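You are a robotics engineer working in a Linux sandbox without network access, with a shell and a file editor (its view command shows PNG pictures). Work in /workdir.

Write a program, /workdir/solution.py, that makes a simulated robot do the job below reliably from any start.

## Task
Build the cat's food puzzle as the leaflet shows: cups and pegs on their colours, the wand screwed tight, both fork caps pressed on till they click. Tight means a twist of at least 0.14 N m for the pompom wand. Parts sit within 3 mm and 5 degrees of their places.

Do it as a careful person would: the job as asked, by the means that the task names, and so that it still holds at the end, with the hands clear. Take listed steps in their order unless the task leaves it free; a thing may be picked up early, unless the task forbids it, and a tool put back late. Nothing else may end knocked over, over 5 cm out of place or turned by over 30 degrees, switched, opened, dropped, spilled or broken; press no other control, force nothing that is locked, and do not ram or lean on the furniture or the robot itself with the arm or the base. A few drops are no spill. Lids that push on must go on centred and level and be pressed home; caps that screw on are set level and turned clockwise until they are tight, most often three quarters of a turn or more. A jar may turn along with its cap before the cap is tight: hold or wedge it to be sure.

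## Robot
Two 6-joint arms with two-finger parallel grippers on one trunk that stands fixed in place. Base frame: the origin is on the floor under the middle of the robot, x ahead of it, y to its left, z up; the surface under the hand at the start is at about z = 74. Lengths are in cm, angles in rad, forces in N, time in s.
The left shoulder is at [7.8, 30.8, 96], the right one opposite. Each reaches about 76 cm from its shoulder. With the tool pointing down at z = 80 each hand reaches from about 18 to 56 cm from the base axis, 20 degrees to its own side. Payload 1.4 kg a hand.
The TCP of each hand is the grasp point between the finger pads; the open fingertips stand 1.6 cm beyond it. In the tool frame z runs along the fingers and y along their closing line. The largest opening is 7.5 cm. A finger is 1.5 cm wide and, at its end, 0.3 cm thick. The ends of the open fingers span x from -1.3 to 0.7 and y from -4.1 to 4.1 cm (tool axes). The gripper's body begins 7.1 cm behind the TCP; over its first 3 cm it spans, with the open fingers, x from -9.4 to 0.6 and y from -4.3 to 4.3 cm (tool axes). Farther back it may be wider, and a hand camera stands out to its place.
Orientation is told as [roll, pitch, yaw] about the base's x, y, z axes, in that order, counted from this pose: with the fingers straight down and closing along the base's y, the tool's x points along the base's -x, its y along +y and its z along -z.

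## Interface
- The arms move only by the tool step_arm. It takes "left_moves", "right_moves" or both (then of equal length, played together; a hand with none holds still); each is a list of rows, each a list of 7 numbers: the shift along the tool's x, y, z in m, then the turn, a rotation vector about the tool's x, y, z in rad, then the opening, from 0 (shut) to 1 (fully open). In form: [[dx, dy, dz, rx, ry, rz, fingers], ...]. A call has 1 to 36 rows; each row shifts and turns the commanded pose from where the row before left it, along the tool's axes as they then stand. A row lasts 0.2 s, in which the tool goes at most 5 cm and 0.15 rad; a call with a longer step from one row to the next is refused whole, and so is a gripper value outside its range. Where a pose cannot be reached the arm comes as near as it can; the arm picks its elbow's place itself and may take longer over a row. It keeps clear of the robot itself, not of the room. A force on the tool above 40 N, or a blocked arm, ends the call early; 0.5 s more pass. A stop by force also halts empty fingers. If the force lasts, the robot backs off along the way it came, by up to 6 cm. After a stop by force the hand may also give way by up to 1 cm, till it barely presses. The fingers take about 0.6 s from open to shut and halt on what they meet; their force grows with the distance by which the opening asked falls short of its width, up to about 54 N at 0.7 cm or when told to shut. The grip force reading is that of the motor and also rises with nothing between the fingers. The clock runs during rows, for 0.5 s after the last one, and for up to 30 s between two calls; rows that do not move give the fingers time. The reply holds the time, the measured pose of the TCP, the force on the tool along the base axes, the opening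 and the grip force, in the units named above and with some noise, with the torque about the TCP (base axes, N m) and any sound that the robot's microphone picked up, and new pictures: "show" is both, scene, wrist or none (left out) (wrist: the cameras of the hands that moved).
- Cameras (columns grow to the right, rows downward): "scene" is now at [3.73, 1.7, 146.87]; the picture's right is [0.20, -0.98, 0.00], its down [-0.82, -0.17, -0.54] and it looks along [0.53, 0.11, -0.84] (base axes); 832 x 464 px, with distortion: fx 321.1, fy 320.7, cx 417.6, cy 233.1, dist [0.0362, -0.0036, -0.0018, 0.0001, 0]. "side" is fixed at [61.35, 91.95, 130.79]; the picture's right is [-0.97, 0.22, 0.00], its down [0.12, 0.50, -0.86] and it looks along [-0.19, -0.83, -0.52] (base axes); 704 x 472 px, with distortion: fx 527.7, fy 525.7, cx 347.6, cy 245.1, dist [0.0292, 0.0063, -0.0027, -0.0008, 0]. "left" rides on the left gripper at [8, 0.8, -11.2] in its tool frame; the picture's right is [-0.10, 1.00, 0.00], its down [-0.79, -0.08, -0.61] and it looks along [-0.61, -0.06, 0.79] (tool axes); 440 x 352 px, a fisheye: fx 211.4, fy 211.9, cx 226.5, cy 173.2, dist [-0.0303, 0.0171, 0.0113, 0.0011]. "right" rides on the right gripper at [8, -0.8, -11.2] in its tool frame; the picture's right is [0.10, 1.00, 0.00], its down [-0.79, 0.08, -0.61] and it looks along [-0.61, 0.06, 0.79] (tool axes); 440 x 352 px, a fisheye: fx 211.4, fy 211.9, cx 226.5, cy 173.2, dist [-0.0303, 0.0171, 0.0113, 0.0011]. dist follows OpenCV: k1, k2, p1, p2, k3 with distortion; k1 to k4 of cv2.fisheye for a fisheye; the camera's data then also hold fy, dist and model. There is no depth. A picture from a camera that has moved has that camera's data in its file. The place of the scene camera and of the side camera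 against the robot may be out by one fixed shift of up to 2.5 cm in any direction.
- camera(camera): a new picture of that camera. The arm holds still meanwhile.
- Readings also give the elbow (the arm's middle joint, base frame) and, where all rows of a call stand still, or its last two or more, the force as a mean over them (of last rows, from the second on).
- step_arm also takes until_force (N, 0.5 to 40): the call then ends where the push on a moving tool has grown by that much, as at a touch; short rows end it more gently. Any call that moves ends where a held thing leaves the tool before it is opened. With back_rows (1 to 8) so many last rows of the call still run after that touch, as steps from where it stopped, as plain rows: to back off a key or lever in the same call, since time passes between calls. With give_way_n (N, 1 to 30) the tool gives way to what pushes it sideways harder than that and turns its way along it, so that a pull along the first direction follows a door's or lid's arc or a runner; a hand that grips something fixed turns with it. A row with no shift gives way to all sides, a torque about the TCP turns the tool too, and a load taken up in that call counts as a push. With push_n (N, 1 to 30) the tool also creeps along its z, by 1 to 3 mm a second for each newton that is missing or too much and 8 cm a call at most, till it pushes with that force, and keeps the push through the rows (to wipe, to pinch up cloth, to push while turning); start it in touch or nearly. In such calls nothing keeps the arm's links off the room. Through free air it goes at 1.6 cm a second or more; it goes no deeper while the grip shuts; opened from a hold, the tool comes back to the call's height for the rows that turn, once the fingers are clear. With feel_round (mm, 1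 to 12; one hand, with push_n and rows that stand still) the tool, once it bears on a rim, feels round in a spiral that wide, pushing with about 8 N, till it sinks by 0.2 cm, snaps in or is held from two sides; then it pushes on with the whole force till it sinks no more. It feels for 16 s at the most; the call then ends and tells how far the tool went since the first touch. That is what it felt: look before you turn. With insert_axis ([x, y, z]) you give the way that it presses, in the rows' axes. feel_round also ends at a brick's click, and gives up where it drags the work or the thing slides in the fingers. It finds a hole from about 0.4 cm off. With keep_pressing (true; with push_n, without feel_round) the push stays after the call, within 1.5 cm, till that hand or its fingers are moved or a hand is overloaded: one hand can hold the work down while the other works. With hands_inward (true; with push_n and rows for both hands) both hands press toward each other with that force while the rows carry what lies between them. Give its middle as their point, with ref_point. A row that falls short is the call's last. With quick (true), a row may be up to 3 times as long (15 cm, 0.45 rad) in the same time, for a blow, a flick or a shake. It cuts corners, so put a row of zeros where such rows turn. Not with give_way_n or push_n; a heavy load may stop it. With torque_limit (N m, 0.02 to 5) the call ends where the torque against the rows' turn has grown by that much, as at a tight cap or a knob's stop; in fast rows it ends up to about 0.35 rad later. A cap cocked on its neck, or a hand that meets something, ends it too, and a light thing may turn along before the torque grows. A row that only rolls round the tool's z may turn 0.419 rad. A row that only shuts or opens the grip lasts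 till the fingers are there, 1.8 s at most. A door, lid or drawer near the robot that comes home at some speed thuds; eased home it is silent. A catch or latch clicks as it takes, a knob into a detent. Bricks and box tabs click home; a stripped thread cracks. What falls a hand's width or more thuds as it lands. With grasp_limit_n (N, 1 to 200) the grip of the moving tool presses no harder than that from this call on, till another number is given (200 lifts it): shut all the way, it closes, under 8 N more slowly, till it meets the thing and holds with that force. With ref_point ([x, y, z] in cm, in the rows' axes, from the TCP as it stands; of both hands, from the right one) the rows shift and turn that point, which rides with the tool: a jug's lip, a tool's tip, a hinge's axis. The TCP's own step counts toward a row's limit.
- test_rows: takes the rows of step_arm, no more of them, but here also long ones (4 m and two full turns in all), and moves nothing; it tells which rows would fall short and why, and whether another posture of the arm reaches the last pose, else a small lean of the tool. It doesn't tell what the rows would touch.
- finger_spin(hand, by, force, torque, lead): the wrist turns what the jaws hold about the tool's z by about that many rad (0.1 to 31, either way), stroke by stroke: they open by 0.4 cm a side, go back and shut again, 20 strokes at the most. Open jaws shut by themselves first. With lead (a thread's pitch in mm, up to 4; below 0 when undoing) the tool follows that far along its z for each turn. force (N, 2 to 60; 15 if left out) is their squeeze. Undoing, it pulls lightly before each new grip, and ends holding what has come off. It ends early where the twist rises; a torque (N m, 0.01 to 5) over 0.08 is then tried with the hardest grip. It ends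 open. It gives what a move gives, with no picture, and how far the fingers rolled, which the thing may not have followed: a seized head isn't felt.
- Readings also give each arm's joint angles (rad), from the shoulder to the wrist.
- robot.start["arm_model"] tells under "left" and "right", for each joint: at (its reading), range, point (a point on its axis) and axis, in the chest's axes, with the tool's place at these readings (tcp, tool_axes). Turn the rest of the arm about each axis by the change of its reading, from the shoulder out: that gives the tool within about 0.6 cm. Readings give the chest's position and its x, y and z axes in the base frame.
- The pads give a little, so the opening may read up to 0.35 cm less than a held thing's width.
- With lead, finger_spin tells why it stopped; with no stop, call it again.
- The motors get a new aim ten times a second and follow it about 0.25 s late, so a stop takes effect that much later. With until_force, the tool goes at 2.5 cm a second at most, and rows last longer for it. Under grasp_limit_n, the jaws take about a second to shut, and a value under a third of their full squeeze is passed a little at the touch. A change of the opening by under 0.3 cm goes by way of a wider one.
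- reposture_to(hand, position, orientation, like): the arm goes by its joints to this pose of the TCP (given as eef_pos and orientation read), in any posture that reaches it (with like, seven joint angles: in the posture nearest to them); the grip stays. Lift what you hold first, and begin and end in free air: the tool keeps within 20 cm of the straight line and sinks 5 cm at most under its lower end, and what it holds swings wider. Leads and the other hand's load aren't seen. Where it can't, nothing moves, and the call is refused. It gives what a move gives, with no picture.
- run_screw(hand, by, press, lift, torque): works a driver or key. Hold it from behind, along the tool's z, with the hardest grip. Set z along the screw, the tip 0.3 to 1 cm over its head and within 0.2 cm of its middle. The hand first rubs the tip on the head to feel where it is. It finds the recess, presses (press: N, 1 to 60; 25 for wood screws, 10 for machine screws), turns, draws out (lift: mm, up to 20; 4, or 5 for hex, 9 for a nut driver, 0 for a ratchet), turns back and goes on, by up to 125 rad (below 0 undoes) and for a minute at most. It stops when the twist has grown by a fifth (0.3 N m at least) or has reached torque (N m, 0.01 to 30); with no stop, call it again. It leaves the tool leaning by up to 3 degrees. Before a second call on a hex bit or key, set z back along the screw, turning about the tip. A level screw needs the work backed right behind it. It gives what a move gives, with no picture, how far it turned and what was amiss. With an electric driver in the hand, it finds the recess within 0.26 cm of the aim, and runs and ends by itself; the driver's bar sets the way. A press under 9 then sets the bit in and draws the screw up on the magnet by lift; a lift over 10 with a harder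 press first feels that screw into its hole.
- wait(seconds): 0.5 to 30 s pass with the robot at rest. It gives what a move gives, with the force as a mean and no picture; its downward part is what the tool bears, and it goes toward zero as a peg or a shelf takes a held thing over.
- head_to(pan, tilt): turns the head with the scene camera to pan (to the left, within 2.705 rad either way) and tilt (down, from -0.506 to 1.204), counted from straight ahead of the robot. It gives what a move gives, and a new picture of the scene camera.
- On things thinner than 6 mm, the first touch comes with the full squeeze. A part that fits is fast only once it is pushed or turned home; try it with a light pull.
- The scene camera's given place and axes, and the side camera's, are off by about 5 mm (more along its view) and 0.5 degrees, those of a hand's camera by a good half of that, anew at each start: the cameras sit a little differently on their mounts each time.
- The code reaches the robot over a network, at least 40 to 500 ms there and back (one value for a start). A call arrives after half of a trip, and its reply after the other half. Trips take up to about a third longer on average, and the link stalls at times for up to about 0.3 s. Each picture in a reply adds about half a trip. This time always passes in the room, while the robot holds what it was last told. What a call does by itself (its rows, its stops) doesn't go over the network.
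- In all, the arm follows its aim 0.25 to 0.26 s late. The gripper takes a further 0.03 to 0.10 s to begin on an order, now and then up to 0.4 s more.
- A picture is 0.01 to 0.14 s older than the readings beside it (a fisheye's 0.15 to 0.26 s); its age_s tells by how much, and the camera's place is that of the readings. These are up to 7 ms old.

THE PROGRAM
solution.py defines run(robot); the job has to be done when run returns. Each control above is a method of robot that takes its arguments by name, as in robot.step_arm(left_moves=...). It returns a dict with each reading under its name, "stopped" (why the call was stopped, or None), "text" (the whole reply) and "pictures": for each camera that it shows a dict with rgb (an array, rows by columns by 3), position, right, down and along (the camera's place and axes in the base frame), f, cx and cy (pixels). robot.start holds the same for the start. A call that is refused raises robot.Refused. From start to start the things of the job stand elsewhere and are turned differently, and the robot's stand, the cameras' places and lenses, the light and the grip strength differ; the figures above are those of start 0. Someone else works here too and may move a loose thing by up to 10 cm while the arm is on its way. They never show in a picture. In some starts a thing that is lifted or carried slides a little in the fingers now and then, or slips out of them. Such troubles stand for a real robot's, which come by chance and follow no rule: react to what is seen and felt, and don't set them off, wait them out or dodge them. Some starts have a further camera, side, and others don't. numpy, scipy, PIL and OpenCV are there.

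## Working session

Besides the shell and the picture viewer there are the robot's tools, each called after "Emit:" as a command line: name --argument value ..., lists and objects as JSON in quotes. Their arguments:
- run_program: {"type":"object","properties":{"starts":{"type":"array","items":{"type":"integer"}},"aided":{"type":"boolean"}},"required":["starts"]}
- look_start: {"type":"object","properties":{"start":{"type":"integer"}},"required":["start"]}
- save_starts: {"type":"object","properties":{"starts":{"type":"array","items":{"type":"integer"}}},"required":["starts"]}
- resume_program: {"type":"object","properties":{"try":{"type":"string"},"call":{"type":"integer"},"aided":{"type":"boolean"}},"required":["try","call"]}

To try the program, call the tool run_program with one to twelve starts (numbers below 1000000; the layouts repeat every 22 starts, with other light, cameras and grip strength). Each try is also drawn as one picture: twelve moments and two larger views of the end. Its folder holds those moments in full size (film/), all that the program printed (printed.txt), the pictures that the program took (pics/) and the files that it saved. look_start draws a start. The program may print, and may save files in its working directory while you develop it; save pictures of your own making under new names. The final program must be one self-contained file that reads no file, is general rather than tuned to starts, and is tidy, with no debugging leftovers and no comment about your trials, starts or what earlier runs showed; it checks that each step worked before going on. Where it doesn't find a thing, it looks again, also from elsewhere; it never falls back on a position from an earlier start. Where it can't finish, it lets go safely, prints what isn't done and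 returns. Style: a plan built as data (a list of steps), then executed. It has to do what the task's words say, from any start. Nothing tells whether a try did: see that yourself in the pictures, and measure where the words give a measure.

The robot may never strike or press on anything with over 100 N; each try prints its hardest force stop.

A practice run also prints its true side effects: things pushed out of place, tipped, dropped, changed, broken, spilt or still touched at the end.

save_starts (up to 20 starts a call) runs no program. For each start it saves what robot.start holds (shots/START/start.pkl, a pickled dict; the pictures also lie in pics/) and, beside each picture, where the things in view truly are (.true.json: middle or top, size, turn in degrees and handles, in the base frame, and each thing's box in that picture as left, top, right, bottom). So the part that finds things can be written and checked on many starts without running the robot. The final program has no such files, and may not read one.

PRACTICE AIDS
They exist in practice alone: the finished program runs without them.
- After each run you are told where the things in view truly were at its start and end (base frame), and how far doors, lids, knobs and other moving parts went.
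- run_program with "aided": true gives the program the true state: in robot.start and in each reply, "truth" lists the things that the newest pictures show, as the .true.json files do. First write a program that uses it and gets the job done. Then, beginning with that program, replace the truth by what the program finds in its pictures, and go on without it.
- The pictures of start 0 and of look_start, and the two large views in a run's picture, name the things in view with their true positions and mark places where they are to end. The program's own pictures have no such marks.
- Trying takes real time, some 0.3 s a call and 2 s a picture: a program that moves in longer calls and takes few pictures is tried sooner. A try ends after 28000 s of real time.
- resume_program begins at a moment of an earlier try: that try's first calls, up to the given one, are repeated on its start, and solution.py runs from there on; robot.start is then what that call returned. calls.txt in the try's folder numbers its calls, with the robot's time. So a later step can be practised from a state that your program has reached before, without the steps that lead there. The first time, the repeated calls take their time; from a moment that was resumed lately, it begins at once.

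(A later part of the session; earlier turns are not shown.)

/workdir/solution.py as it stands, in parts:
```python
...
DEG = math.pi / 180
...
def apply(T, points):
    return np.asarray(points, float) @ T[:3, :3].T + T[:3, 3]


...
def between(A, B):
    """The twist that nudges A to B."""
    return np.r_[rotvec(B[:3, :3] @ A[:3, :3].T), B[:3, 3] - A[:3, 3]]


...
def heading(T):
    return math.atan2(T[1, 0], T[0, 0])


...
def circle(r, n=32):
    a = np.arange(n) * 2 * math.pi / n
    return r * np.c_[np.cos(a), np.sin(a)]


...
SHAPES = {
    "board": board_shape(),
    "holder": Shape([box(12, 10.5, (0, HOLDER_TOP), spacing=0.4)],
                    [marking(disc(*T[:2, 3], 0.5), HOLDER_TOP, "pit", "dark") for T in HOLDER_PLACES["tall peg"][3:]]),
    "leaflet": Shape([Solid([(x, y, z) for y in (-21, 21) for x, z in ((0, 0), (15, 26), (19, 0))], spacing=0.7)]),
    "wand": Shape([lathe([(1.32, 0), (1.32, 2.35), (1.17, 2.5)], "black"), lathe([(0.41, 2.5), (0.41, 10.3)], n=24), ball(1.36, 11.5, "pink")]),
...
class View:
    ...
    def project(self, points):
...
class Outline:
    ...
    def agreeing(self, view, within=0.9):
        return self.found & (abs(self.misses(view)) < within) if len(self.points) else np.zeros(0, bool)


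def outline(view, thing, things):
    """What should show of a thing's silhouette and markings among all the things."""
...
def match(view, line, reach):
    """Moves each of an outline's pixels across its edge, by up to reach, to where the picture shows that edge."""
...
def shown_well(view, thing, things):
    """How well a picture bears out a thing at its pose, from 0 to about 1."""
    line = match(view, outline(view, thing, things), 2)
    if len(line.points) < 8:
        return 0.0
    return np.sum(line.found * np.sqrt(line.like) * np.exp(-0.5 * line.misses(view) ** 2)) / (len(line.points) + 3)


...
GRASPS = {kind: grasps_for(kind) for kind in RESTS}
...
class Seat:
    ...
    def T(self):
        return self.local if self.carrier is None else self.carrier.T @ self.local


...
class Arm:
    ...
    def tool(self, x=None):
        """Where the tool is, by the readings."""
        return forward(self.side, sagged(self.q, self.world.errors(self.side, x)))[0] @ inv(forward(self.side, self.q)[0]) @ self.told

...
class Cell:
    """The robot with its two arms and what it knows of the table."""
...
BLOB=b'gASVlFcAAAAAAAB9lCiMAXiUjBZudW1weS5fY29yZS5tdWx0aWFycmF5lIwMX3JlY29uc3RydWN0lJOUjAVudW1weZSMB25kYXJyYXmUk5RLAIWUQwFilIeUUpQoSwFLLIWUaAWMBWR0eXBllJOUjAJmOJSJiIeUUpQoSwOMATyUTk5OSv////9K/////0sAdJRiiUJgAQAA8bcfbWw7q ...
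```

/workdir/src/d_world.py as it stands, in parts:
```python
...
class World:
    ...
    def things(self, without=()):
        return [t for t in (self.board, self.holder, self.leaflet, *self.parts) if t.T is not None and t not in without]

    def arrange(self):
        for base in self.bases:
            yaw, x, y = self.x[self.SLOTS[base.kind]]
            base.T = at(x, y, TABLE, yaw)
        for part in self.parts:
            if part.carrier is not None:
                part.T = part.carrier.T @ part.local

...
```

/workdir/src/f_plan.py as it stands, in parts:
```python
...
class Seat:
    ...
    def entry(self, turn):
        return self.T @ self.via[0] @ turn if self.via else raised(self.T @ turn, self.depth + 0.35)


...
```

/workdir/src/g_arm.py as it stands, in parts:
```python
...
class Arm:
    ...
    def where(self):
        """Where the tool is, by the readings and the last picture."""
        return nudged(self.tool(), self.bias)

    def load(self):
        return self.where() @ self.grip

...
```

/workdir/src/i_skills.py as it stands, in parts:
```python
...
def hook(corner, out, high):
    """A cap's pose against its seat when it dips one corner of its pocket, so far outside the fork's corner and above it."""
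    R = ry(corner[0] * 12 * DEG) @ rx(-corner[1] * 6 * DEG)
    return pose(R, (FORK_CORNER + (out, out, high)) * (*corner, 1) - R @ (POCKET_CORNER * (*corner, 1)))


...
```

```bash
cd /workdir && cat dev/hook.py; cat dev/t3.py; cat dev/base2.py; cat dev/mont.py; cat truth.py; ls dev runs
```

```text
import pickle,time,base64,zlib,traceback,os
np.set_printoptions(precision=2,suppress=True,linewidth=200)
def say(*a):
    with open('say.txt','a') as f: print(*a,file=f)
def tw(t): return '[%s]deg [%s]mm'%(' '.join('%.1f'%x for x in t[:3]/DEG),' '.join('%.1f'%x for x in t[3:]*10))
class Spy:
    def __init__(s,robot): s.r=robot; s.start=robot.start; s.Refused=robot.Refused; s.n=0
    def __getattr__(s,name):
        def call(**kw):
            r=getattr(s.r,name)(**kw); s.n+=1
            odd=[l for l in r.get('text','').split('\n') if l and not any(k in l for k in ('time_s','_eef_pos','_orientation','_force:','mean force','_wrist_torque','_grip_width','_joint angles','_elbow','joints allow','chest ','head pan'))]
            if odd: say('   ~%d'%s.n,*odd,[k for k in r if not k.startswith(('left','right','chest','head','time_s','text','stopped','pictures'))] or '')
            return r
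        return call
def overlay(view,things,centre,name,r=70,scale=3):
    im=cv2.resize(view.rgb,None,fx=scale,fy=scale,interpolation=cv2.INTER_CUBIC)
    for t in things:
        l=match(view,outline(view,t,getattr(view,'things',things)),2)
        if not len(l.points): continue
        for p,o in zip(view.project(apply(t.T,l.points)),l.agreeing(view)): cv2.circle(im,(int(round(((p[0]+.5)*scale-.5)*8)),int(round(((p[1]+.5)*scale-.5)*8))),8,(0,255,0) if o else (255,0,255),-1,cv2.LINE_AA,3)
    im=cv2.copyMakeBorder(im,900,900,900,900,0); x,y=(np.clip(view.project(centre),0,view.size)*scale+900).astype(int); im=im[y-r*scale:y+r*scale,x-r*scale:x+r*scale]
    if view.fisheye: im=im[::-1,::-1]
    im=np.ascontiguousarray(im); cv2.putText(im,name,(3,14),0,0.5,(255,255,0)); cv2.imwrite('o_%s.jpg'%name,im[...,::-1])
def status(arm,tag=''):
    r=arm.reply; s=arm.side
    say('  #%d'%arm.robot.n,tag,'t%.0f'%r['time_s'],'told-aim',tw(between(arm.aim,arm.told)),'dq',np.round((arm.q-joints(s,arm.aim)[0])/DEG,1),'F',r[s+'_force'],'Tq',r[s+'_wrist_torque'],'w',arm.width,r[s+'_finger_force'],'STOP '+str(r['stopped']) if r['stopped'] else '')
def dump(cell,name):
    w=cell.world; ix={id(w.board):'board',id(w.holder):'holder'}
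    pickle.dump(dict(x=w.x,cov=w.cov,leaf=w.leaflet.T,parts=[(p.kind,p.colour,p.T,ix.get(id(p.carrier)),p.local) for p in w.parts],n=cell.robot.n,
      arms={s:(a.aim,a.opening,None if a.held is None else w.parts.index(a.held),a.grip,a.camera) for s,a in cell.arms.items()}),open(name+'.pkl','wb'))
def restore(robot,blob):
    d=pickle.loads(base64.b64decode(blob)); cell=Cell.__new__(Cell); cell.robot=robot; robot.n=d['n']; w=cell.world=World(); w.x,w.cov,w.leaflet.T=d['x'],d['cov'],d['leaf']; w.board.T=w.holder.T=np.eye(4)
    w.parts=[Thing(k,SHAPES[k],c,T,False,getattr(w,b) if b else None,L) for k,c,T,b,L in d['parts']]; w.arrange(); cell.arms={}
    for s,(aim,o,h,g,cam) in d['arms'].items():
        a=cell.arms[s]=Arm.__new__(Arm); a.robot,a.world,a.side=robot,w,s; a.note(robot.start); a.aim,a.opening,a.held,a.grip,a.camera=aim,o,None if h is None else w.parts[h],g,cam; a.park=pose(tool_axes(45*DEG*SIDE[s]),(22,50*SIDE[s],99))
    return cell
exec(open('/workdir/dev/base2.py').read())
def load(s):
    W=World()
    for k,c,T in pickle.load(open(f'dev/true{s}.pkl','rb')):
        if k in('board','holder'): W.loosen(getattr(W,k),0,0,T)
        elif k=='leaflet': W.leaflet.T=T
        else: W.parts.append(Thing(k,SHAPES[k],c,T))
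    return W
B=BOARD_TOP
def hook(su,sv,out,h):
    R=ry(su*12*DEG)@rx(-sv*6*DEG); return pose(R,np.array([su*(.5+out),sv*(1.8+out),.55+h])-R@(su*.56,sv*1.87,0))
def jobs(W):
    S=lambda L,**k:Seat(L,W.board,1.2,**k)
    J=[('wand',[S(at(*STUD,B),via=[at(0,0,0,a*DEG) for a in(-25,25)])])]+[('fork',[S(at(*p,B-1.2))]) for p in FORK_SLOTS[::-1]]+[('drum',[S(at(-8.1,5,B-1.2+5.95))])]
    J+=[('cap',[S(at(*p,B-1.2+6.85),via=[hook(su,sv,.4,.2),hook(su,sv,.15,-.25)]) for sv in(-1,1)]) for p,su in zip(FORK_SLOTS,(-1,1))]
    J+=[(k,[S(at(*p,B-1.1))]) for k,c in(('short peg','green'),('tall peg','orange')) for p in PEG_HOLES[c]]+[('fence',[S(at(*p,B-1.2))]) for p in FENCE_SLOTS]
    J+=[('cup',[S(at(*p,B-1.2))]) for c,p in CUP_WELLS.items()]+[('lid',[S(at(*p,B-1.2+2.3))]) for p in CUP_WELLS.values()]
    return J
if __name__=='__main__':
  for s in map(int,sys.argv[1:]):
    W=load(s); done=[]; out=[]; t0=time.time(); J=jobs(W); B0=W.board.T
    for k in range(3):
        d=best_drag(W,[j for j in J if j[0] in('wand','fork','drum','cap','fence')])
        if d is None: break
        W.loosen(W.board,0,0,d[2][-1]); m=between(B0,W.board.T); out.append('DRAG %s(%.0f,%.0f,%.0f)'%(d[0][0],m[3],m[4],m[2]/DEG))
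    out.append('%.0fs'%(time.time()-t0))
    for i,(k,seats) in enumerate(J):
        cands=[p for p in W.parts if p.kind==k and p not in done and (k!='cup' or p.colour==list(CUP_WELLS)[i-14])]
        p=min(cands,key=lambda p:norm(p.T[:3,3]-seats[0].T[:3,3])); cost,legs=min((route(W,p,seat,[]) for seat in seats),key=lambda e:e[0])
        tl=lambda l:'%s%d'%(l.side[0],round(math.degrees(math.acos(-l.grasp.G[2,2]))))
        if cost>3.5 or len(legs)>1: out.append('%s%d:%s'%(k[:2],i,'NONE' if not legs else '+'.join(tl(l)+('' if l.seat in seats else 'T' if l.seat.carrier is None else l.seat.carrier.kind[0].upper()) for l in legs)+'(%.0f)'%cost))
        if k=='cap' and legs:
            l=legs[-1]; c=Choice(W,l.side,k,l.seat,[l.grasp],W.things(without=[p])); _,g,v=c.best(); out.append('[s%.1f g%.2f f%+d]'%(c.strain[g,v],-.3*math.log(c.hindrance[g,v]/3),round(-(inv(W.board.T)@c.tools[g,v])[0,0])))
        p.T=seats[0].T; done.append(p)
    print(s,' '.join(out),'%.0fs'%(time.time()-t0),flush=True)
import os,sys; os.environ["OMP_NUM_THREADS"]=os.environ["OPENBLAS_NUM_THREADS"]="1"; sys.path.insert(0,"/workdir")
import pickle,time,glob,json
for _f in ('a_geometry','b_shapes','c_vision','d_world','e_find','f_plan'): exec(open(f'/workdir/src/{_f}.py').read())
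exec(open('/workdir/dev/dims.py').read())
np.set_printoptions(precision=3,suppress=True,linewidth=160)
from scipy.optimize import least_squares
def save(im,f): cv2.imwrite(f,im[...,::-1])
def draw(v,lines,scale=3,crop=None):
    im=cv2.resize(v.rgb,None,fx=scale,fy=scale,interpolation=cv2.INTER_CUBIC)
    for l in lines:
        if not len(l.points): continue
        P=v.project(apply(l.thing.T,l.points)); ok=l.agreeing(v)
        for p,o in zip(P,ok): cv2.circle(im,(int(round(((p[0]+.5)*scale-.5)*8)),int(round(((p[1]+.5)*scale-.5)*8))),8,(0,255,0) if o else (255,0,255),-1,cv2.LINE_AA,3)
    if crop is not None:
        c,r=crop; im=cv2.copyMakeBorder(im,2000,2000,2000,2000,0); x,y=(np.clip(np.array(c),-100,900)*scale+2000).astype(int); r=int(r*scale); im=im[y-r:y+r,x-r:x+r]
    return im[::-1,::-1].copy() if v.fisheye else im
def tile(ims,cols):
    h=max(i.shape[0] for i in ims); w=max(i.shape[1] for i in ims)
    ims=[cv2.copyMakeBorder(i,0,h-i.shape[0],0,w-i.shape[1],0) for i in ims]
    while len(ims)%cols: ims.append(ims[0]*0)
    return np.vstack([np.hstack(ims[i:i+cols]) for i in range(0,len(ims),cols)])
def read_pose(r,hand): return pose(Rotation.from_euler('xyz',r[hand+'_orientation']).as_matrix()@DOWN, r[hand+'_eef_pos'])
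import sys
from PIL import Image, ImageDraw
def mont(files,out,cols=3,scale=1.5,rot=True):
    ims=[Image.open(f).convert('RGB') for f in files]
    w,h=int(ims[0].width*scale),int(ims[0].height*scale)
    W=Image.new('RGB',(w*cols,h*((len(ims)+cols-1)//cols)))
    for j,(i,f) in enumerate(zip(ims,files)):
        if rot and i.width==440: i=i.rotate(180)
        i=i.resize((w,h),Image.BICUBIC); ImageDraw.Draw(i).text((4,4),f.split('/')[-1],fill=(255,255,0))
        W.paste(i,((j%cols)*w,(j//cols)*h))
    W.save(out)
if __name__=='__main__':
    mont(sys.argv[4:],sys.argv[1],int(sys.argv[2]),float(sys.argv[3]))
import json,glob
def truth(s):
    out={}
    for f in sorted(glob.glob(f'shots/{s}/pics/*.true.json')):
        for t in json.load(open(f))['things']:
            out[(t['name'],tuple(t['centre']))]=t
    return list(out.values())
dev:
armfit.pkl
armfit.py
armfit2.py
ba.py
ba0.pkl
ba2.py
ba3.pkl
ba3.py
base.py
base2.py
boardfit.py
cam.py
conv.py
dims.py
e1.py
e2.py
e3.py
e4.py
e5.py
explore_lib.py
ff.py
fixlay.py
hook.py
kin.py
lay0.pkl
lay1.pkl
lay10.pkl
lay11.pkl
lay12.pkl
lay13.pkl
lay14.pkl
lay15.pkl
lay16.pkl
lay17.pkl
lay18.pkl
lay19.pkl
lay2.pkl
lay20.pkl
lay21.pkl
lay3.pkl
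lay4.pkl
lay5.pkl
lay6.pkl
lay7.pkl
lay8.pkl
lay9.pkl
lr.pkl
maps.py
mont.py
off.py
t1.py
t2.py
t3.py
t4.py
tri.py
true0.pkl
true1.pkl
true10.pkl
true11.pkl
true12.pkl
true13.pkl
true14.pkl
true15.pkl
true16.pkl
true17.pkl
true18.pkl
true19.pkl
true2.pkl
true20.pkl
true21.pkl
true3.pkl
true4.pkl
true5.pkl
true6.pkl
true7.pkl
true8.pkl
true9.pkl
v3.pkl
v5.pkl
vv.pkl
w1.py
w2.py
w3.py
w4.py
x1.py
x2.py
x3.py
x4.py
x5.py
x6.py
x7.py
x8.py
x9.py
x_lib.py

runs:
003_start0
004_start10
004_start22
004_start44
005_start22
006_start14
007_start0
007_start1
007_start10
007_start2
007_start3
007_start4
007_start5
007_start6
007_start7
007_start8
007_start9
008_start9
009_start9
010_start9
011_start9
012_start9
013_start9
014_start9
015_start9
016_start9
017_start9
018_start0
018_start22
018_start9
019_start9
020_start9
021_start9
022_start9
023_start9
```

```bash
cd /workdir && python3 - <<'E'
import re
p='src/d_world.py'; s=open(p).read()
s=s.replace("            if part.carrier is not None:\n                part.T = part.carrier.T @ part.local","            if part.carrier is not None and part.carrier.T is not None:\n                part.T = part.carrier.T @ part.local")
open(p,'w').write(s)
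E
cp dev/hook.py dev/hook_v0.py
cat > dev/hook.py <<'E'
# ======== DEV HOOK
import pickle,time,base64,zlib,traceback,os,io
np.set_printoptions(precision=2,suppress=True,linewidth=200)
G_=globals(); ST={'n':0,'t':0,'depth':0,'cpu':time.process_time(),'wall':time.time()}; BLOB=None; ONLY=None
def say(*a):
    with open('say.txt','a') as f: print('%4d %4.0fs'%(ST['n'],ST['t']),' '*ST['depth'],*a,file=f)
def tw(t): return '[%s]d [%s]mm'%(' '.join('%.1f'%x for x in t[:3]/DEG),' '.join('%.1f'%x for x in t[3:]*10))
def ps(T): return 'None' if T is None else '(%.1f %.1f %.1f y%.0f l%.0f)'%(*T[:3,3],heading(T)/DEG,math.acos(np.clip(T[2,2],-1,1))/DEG)
class Spy:
    def __init__(s,robot): s.r=robot; s.start=robot.start; s.Refused=robot.Refused
    def __getattr__(s,name):
        def call(**kw):
            try: r=getattr(s.r,name)(**kw)
            except s.Refused as e: say('REFUSED',name,e); raise
            ST['n']+=1; ST['t']=r.get('time_s',ST['t'])
            odd=[l for l in r.get('text','').split('\n') if l and not any(k in l for k in ('time_s','_eef_pos','_orientation','_force:','mean force','_wrist_torque','_grip_width','_joint angles','_elbow','joints allow','chest ','head pan'))]
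            if odd: say('~',name,*[o[:230] for o in odd])
            return r
        return call
def overlay(view,things,centre,name,r=70,scale=3):
    name='%04d_%s'%(ST['n'],name.replace(' ','_'))
    im=cv2.resize(view.rgb,None,fx=scale,fy=scale,interpolation=cv2.INTER_CUBIC)
    for t in things:
        if t.T is None: continue
        l=match(view,outline(view,t,getattr(view,'things',things)),2)
        if not len(l.points): continue
        for p,o in zip(view.project(apply(t.T,l.points)),l.agreeing(view)): cv2.circle(im,(int(round(((p[0]+.5)*scale-.5)*8)),int(round(((p[1]+.5)*scale-.5)*8))),8,(0,255,0) if o else (255,0,255),-1,cv2.LINE_AA,3)
    if r:
        im=cv2.copyMakeBorder(im,900,900,900,900,0); x,y=(np.clip(view.project(centre),0,view.size)*scale+900).astype(int); im=im[y-r*scale:y+r*scale,x-r*scale:x+r*scale]
    if view.fisheye: im=im[::-1,::-1]
    im=np.ascontiguousarray(im); cv2.putText(im,name,(3,14),0,0.5,(255,255,0)); os.makedirs('o',exist_ok=True); cv2.imwrite('o/%s.jpg'%name,im[...,::-1])
def status(arm,tag=''):
    r=arm.reply; s=arm.side
    say(tag,'lag',arm.lag()*10,'F',r[s+'_force'],'Tq',r[s+'_wrist_torque'],'w',arm.width,r[s+'_finger_force'],'STOP' if r['stopped'] else '')
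def consts():
    C={('c',k):v for k,v in G_.items() if isinstance(v,type) and k in('Cell','World','Arm','Thing','Seat','Leg','Grasp','Place')}
    C.update({('s',k):v for k,v in SHAPES.items()}); C.update({('g',k,i):g for k,v in GRASPS.items() for i,g in enumerate(v)})
    C.update({('p',i,j):p for i,s in enumerate(PLAN) for j,p in enumerate(s.places)}); return C
def dump(cell,name):
    C={id(v):k for k,v in consts().items()}; C[id(cell.robot)]=('robot',)
    for a in cell.arms.values(): C[id(a.reply)]=('reply',)
    class P(pickle.Pickler):
        def persistent_id(s,o): return C.get(id(o))
    os.makedirs('st',exist_ok=True)
    with open('st/%04d.pkl'%ST['n'],'wb') as f: P(f).dump((ST['n'],cell))
def restore(robot,blob):
    C=consts(); C['robot',]=robot; C['reply',]=robot.start
    class U(pickle.Unpickler):
        def persistent_load(s,k): return C[k]
    ST['n'],cell=U(io.BytesIO(blob)).load(); return cell
def trace(name,before=None,after=None,owner=None):
    f=G_[name] if owner is None else getattr(owner,name)
    def g(*a,**k):
        if before: 
            m=before(*a,**k)
            if m is not None: say(name,m)
        ST['depth']+=1
        try: r=f(*a,**k)
        finally: ST['depth']-=1
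        if after:
            m=after(r,*a,**k)
            if m is not None: say('=',name,m)
        return r
    if owner is None:
        G_[name]=g
        for s in PLAN:
            if s.fasten is f: s.fasten=g
    else: setattr(owner,name,g)
def gname(g): 
    k,i=next(((k,v.index(g)) for k,v in GRASPS.items() if g in v),(0,-1)); return 'g%d t%.0f w%.1f'%(i,math.acos(-g.G[2,2])/DEG,g.width)
def sname(s): return '%s%s'%('table' if s.carrier is None else s.carrier.kind,ps(s.local))
def layout(w): return '\n'.join('      %s %s %s %s'%(t.kind,t.colour,ps(t.T),'F' if t.fitted else '' if t.carrier is None else t.carrier.kind) for t in [w.board,w.holder,w.leaflet]+w.parts)
exec(open('/workdir/dev/traces.py').read()) if os.path.exists('/workdir/dev/traces.py') and 'TRACED' not in G_ and False else None
E
cat > dev/traces.py <<'E'
def _nc(cell,*a): dump(cell,''); ST['c0']=time.process_time()
trace('next_carry',_nc,lambda r,cell,*a:'none' if r[2] is None else '%s %s at %s %s %s -> %s (%.0fs cpu; total cpu %.0f wall %.0f)'%(r[1].colour,r[1].kind,ps(r[1].T),r[2].side,gname(r[2].grasp),sname(r[2].seat),time.process_time()-ST['c0'],time.process_time()-ST['cpu'],time.time()-ST['wall']))
trace('carry_out',lambda c,s:'======== '+s.name)
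trace('bring_board_near',lambda c:dump(c,''))
trace('best_drag',None,lambda r,w,j:'stay' if r is None else '%s %s'%(r[0],tw(between(r[2][0],r[2][-1]))))
trace('drag_board',None,lambda r,c,s,p,way:'miss '+tw(between(way[-1],c.world.board.T)))
trace('recover',lambda c,t:'!!!! %s: %s'%(type(t).__name__,t))
trace('find_base',None,lambda r,v,b,p:'%s %.2f %s'%(b.kind,r[0],ps(r[1])))
trace('find_on_table',None,lambda r,v,p,*a,**k:'%s %s %.2f %s'%(p.colour,p.kind,r[0],ps(r[1])))
def _fm(r,c,v): overlay(v,c.world.things(),None,'head',0,2); return '\n'+layout(c.world)
trace('find_missing',None,_fm,Cell)
trace('search',lambda c,p:p.kind,None,Cell)
def _look(v,a,base=None,search=False): return 'good %d bias %s'%(v.good,tw(a.bias))
trace('look',None,_look,Arm)
def _lal(r,a,v): overlay(v,[a.held]+a.world.bases,a.held.middle,'load_'+a.held.kind,90); return '%.2f grip-taken %s'%(r,tw(between(v.tool@a.taken,v.tool@a.grip)))
trace('look_at_load',None,_lal,Arm)
def _sp0(w,v,p): ST['was']=p.T; ST['sv']=v
def _sp(r,w,v,p): overlay(v,[p],p.middle,'spot_'+p.kind); return '%.2f moved %s'%(shown_well(v,p,v.things),tw(between(ST['was'],p.T)))
trace('spot',_sp0,_sp)
trace('pick',lambda c,p,l:p.kind,lambda r,c,p,l:status(c.arms[l.side],'picked'))
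trace('reach_down',None,lambda r,a,T:'miss %s'%tw(between(T,a.where())))
trace('hover',None,lambda r,a,s,t:'miss %s'%tw(between(s.entry(t),a.load())))
trace('bear_down',None,lambda r,a,*x:status(a,'bore'),Arm)
trace('off_seat',None,lambda r,*a:'high %.1f aside %.1f lean %.1f'%(r[0]*10,r[1]*10,r[2]/DEG))
def _st(r,v,p): overlay(v,[p],p.middle,'left_'+p.kind); return '%s %.2f n%d'%(r,shown_well(v,p,v.things),len(outline(v,p,v.things).points))
trace('still_there',None,_st)
trace('tighten',lambda a,f,i:'idle %.2f'%i,lambda r,*a:r)
for _n in('press_in','clip_on','screw_on','set_down','let_go'): trace(_n,lambda *a,**k:'')
def _mv(r,a,*p,**k):
    if VERBOSE or 'torque_limit' in k or 'feel_round' in k or k.get('opening')==0 or a.held is not None and a.held.kind in('cap','wand') and (k.get('still') or k.get('pace')==0.3): status(a,'mv %s'%(tw(between(a.world.board.T,a.load()))[-22:] if a.held is not None and a.held.kind=='cap' else ''))
VERBOSE=False
trace('move',None,_mv,Arm)
_run=run
def run(robot):
    robot=Spy(robot); made=[]
    if BLOB:
        cell=restore(robot,base64.b64decode(BLOB)); G_['Cell'].__new__=lambda *a:cell; Cell.__init__=lambda *a:None; Cell.survey=lambda s:None
        if any(p.fitted for p in cell.world.parts): G_['bring_board_near']=lambda c:None
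    init=Cell.__init__
    def spy_init(s,r): init(s,r); made.append(s)
    Cell.__init__=spy_init
    if ONLY: 
        co=carry_out; G_['carry_out']=lambda c,s:co(c,s) if s.name in ONLY else None
    try: _run(robot)
    except Exception: say(traceback.format_exc()); print(traceback.format_exc()[-600:])
    say('END cpu %.0f wall %.0f\n'%(time.process_time()-ST['cpu'],time.time()-ST['wall'])+layout(made[0].world)); dump(made[0],'')
E
sed -i '$d' dev/hook.py
cat > mk.sh <<'E'
#!/bin/sh
# usage: mk.sh final | mk.sh [-s state.pkl] [python statements...]
cd /workdir
if [ "$1" = "final" ]; then cat src/[a-j]_*.py > solution.py; else
S=""; if [ "$1" = "-s" ]; then S=$2; shift 2; fi
cat src/[a-j]_*.py dev/hook.py dev/traces.py > solution.py
if [ -n "$S" ]; then python3 -c "import base64;print('BLOB=%r'%base64.b64encode(open('$S','rb').read()))" >> solution.py; fi
for x in "$@"; do echo "$x" >> solution.py; done; fi
python3 -c "exec(open('solution.py').read(),{})"
E
./mk.sh && echo ok; python3 -m pyflakes --version; tail -5 runs/023_start9/calls.txt; ls runs/023_start9
```

```text
ok
210 620.4 s step_arm
211 622.3 s step_arm
212 624.3 s step_arm
213 627.1 s step_arm
214 629.7 s step_arm
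calls.txt
capped.pkl
film
film.png
hooked0.pkl
o_0.jpg
o_0a.jpg
o_0b.jpg
o_0c.jpg
o_p.jpg
o_q.jpg
o_re.jpg
o_v-40.jpg
o_v-70.jpg
pics
printed.txt
say.txt
solution.py
python3.13: No module named pyflakes
```

Emit:
run_program --starts '[9]'

```text
start 9: the program ran to its end; ended at 1078 s after 300 calls; force stops 0; side effects: cb fork0 is still touched; cb fork1 is still touched; picture: runs/024_start9/film.png
truly, at the start (base frame, cm): puzzle board middle [47.0, 5.7, 75.6], turned 170.0 degrees; treat cup middle [21.9, 22.3, 75.5], turned -97.0 degrees; cup lid middle [53.5, 24.8, 75.5], turned 125.0 degrees; treat cup middle [22.2, 36.0, 75.5], turned -3.0 degrees; cup lid middle [51.1, 40.5, 75.5], turned 34.0 degrees; treat cup middle [43.4, 31.3, 75.5], turned 55.0 degrees; cup lid middle [74.1, 36.0, 75.5], turned -109.0 degrees; wavy fence middle [44.0, -12.9, 76.6], turned -99.0 degrees; wavy fence middle [43.3, -16.8, 76.6], turned -99.0 degrees; wavy fence middle [42.7, -20.8, 76.6], turned -99.0 degrees; tall peg middle [56.4, -17.2, 77.9], turned -99.0 degrees; tall peg middle [52.4, -14.2, 77.9], turned -99.0 degrees; tall peg middle [50.9, -23.3, 77.9], turned -99.0 degrees; short peg middle [32.6, -28.3, 74.8], turned -103.0 degrees; short peg middle [59.9, -43.0, 76.2], turned -89.0 degrees; drum fork middle [41.9, -25.7, 78.1], turned -99.0 degrees
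truly, at the end (base frame, cm): puzzle board middle [42.1, 3.8, 75.6], turned -179.0 degrees; treat cup middle [21.9, 22.3, 75.5], turned -97.0 degrees; cup lid middle [53.5, 24.8, 75.5], turned 125.0 degrees; treat cup middle [22.2, 36.0, 75.5], turned -3.0 degrees; cup lid middle [51.1, 40.5, 75.5], turned 34.0 degrees; treat cup middle [43.4, 31.3, 75.5], turned 55.0 degrees; cup lid middle [74.1, 36.0, 75.5], turned -109.0 degrees; wavy fence middle [51.1, -11.9, 76.6], turned -96.0 degrees; wavy fence middle [50.7, -15.8, 76.6], turned -96.0 degrees; wavy fence middle [50.4, -20.0, 76.6], turned -96.0 degrees; tall peg middle [63.9, -15.5, 77.9], turned -100.0 degrees; tall peg middle [59.7, -12.8, 77.9], turned -105.0 degrees; tall peg middle [58.5, -21.9, 77.9], turned -95.0 degrees; short peg middle [32.6, -28.3, 74.8], turned -103.0 degrees; short peg middle [59.9, -43.0, 76.2], turned -89.0 degrees; drum fork middle [50.9, -29.9, 85.1], turned -127.0 degrees
trouble: the fork does not go into its place
trouble: the fork slid in the fingers
trouble: the fork slid in the fingers
trouble: the fork slid in the fingers
trouble: the fork does not go into its place
trouble: the fork does not go into its place
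trouble: the fork does not go into its place
giving up: the fork does not go into its place
not done: forks, drum, caps, pegs, fences, cups, lids
```

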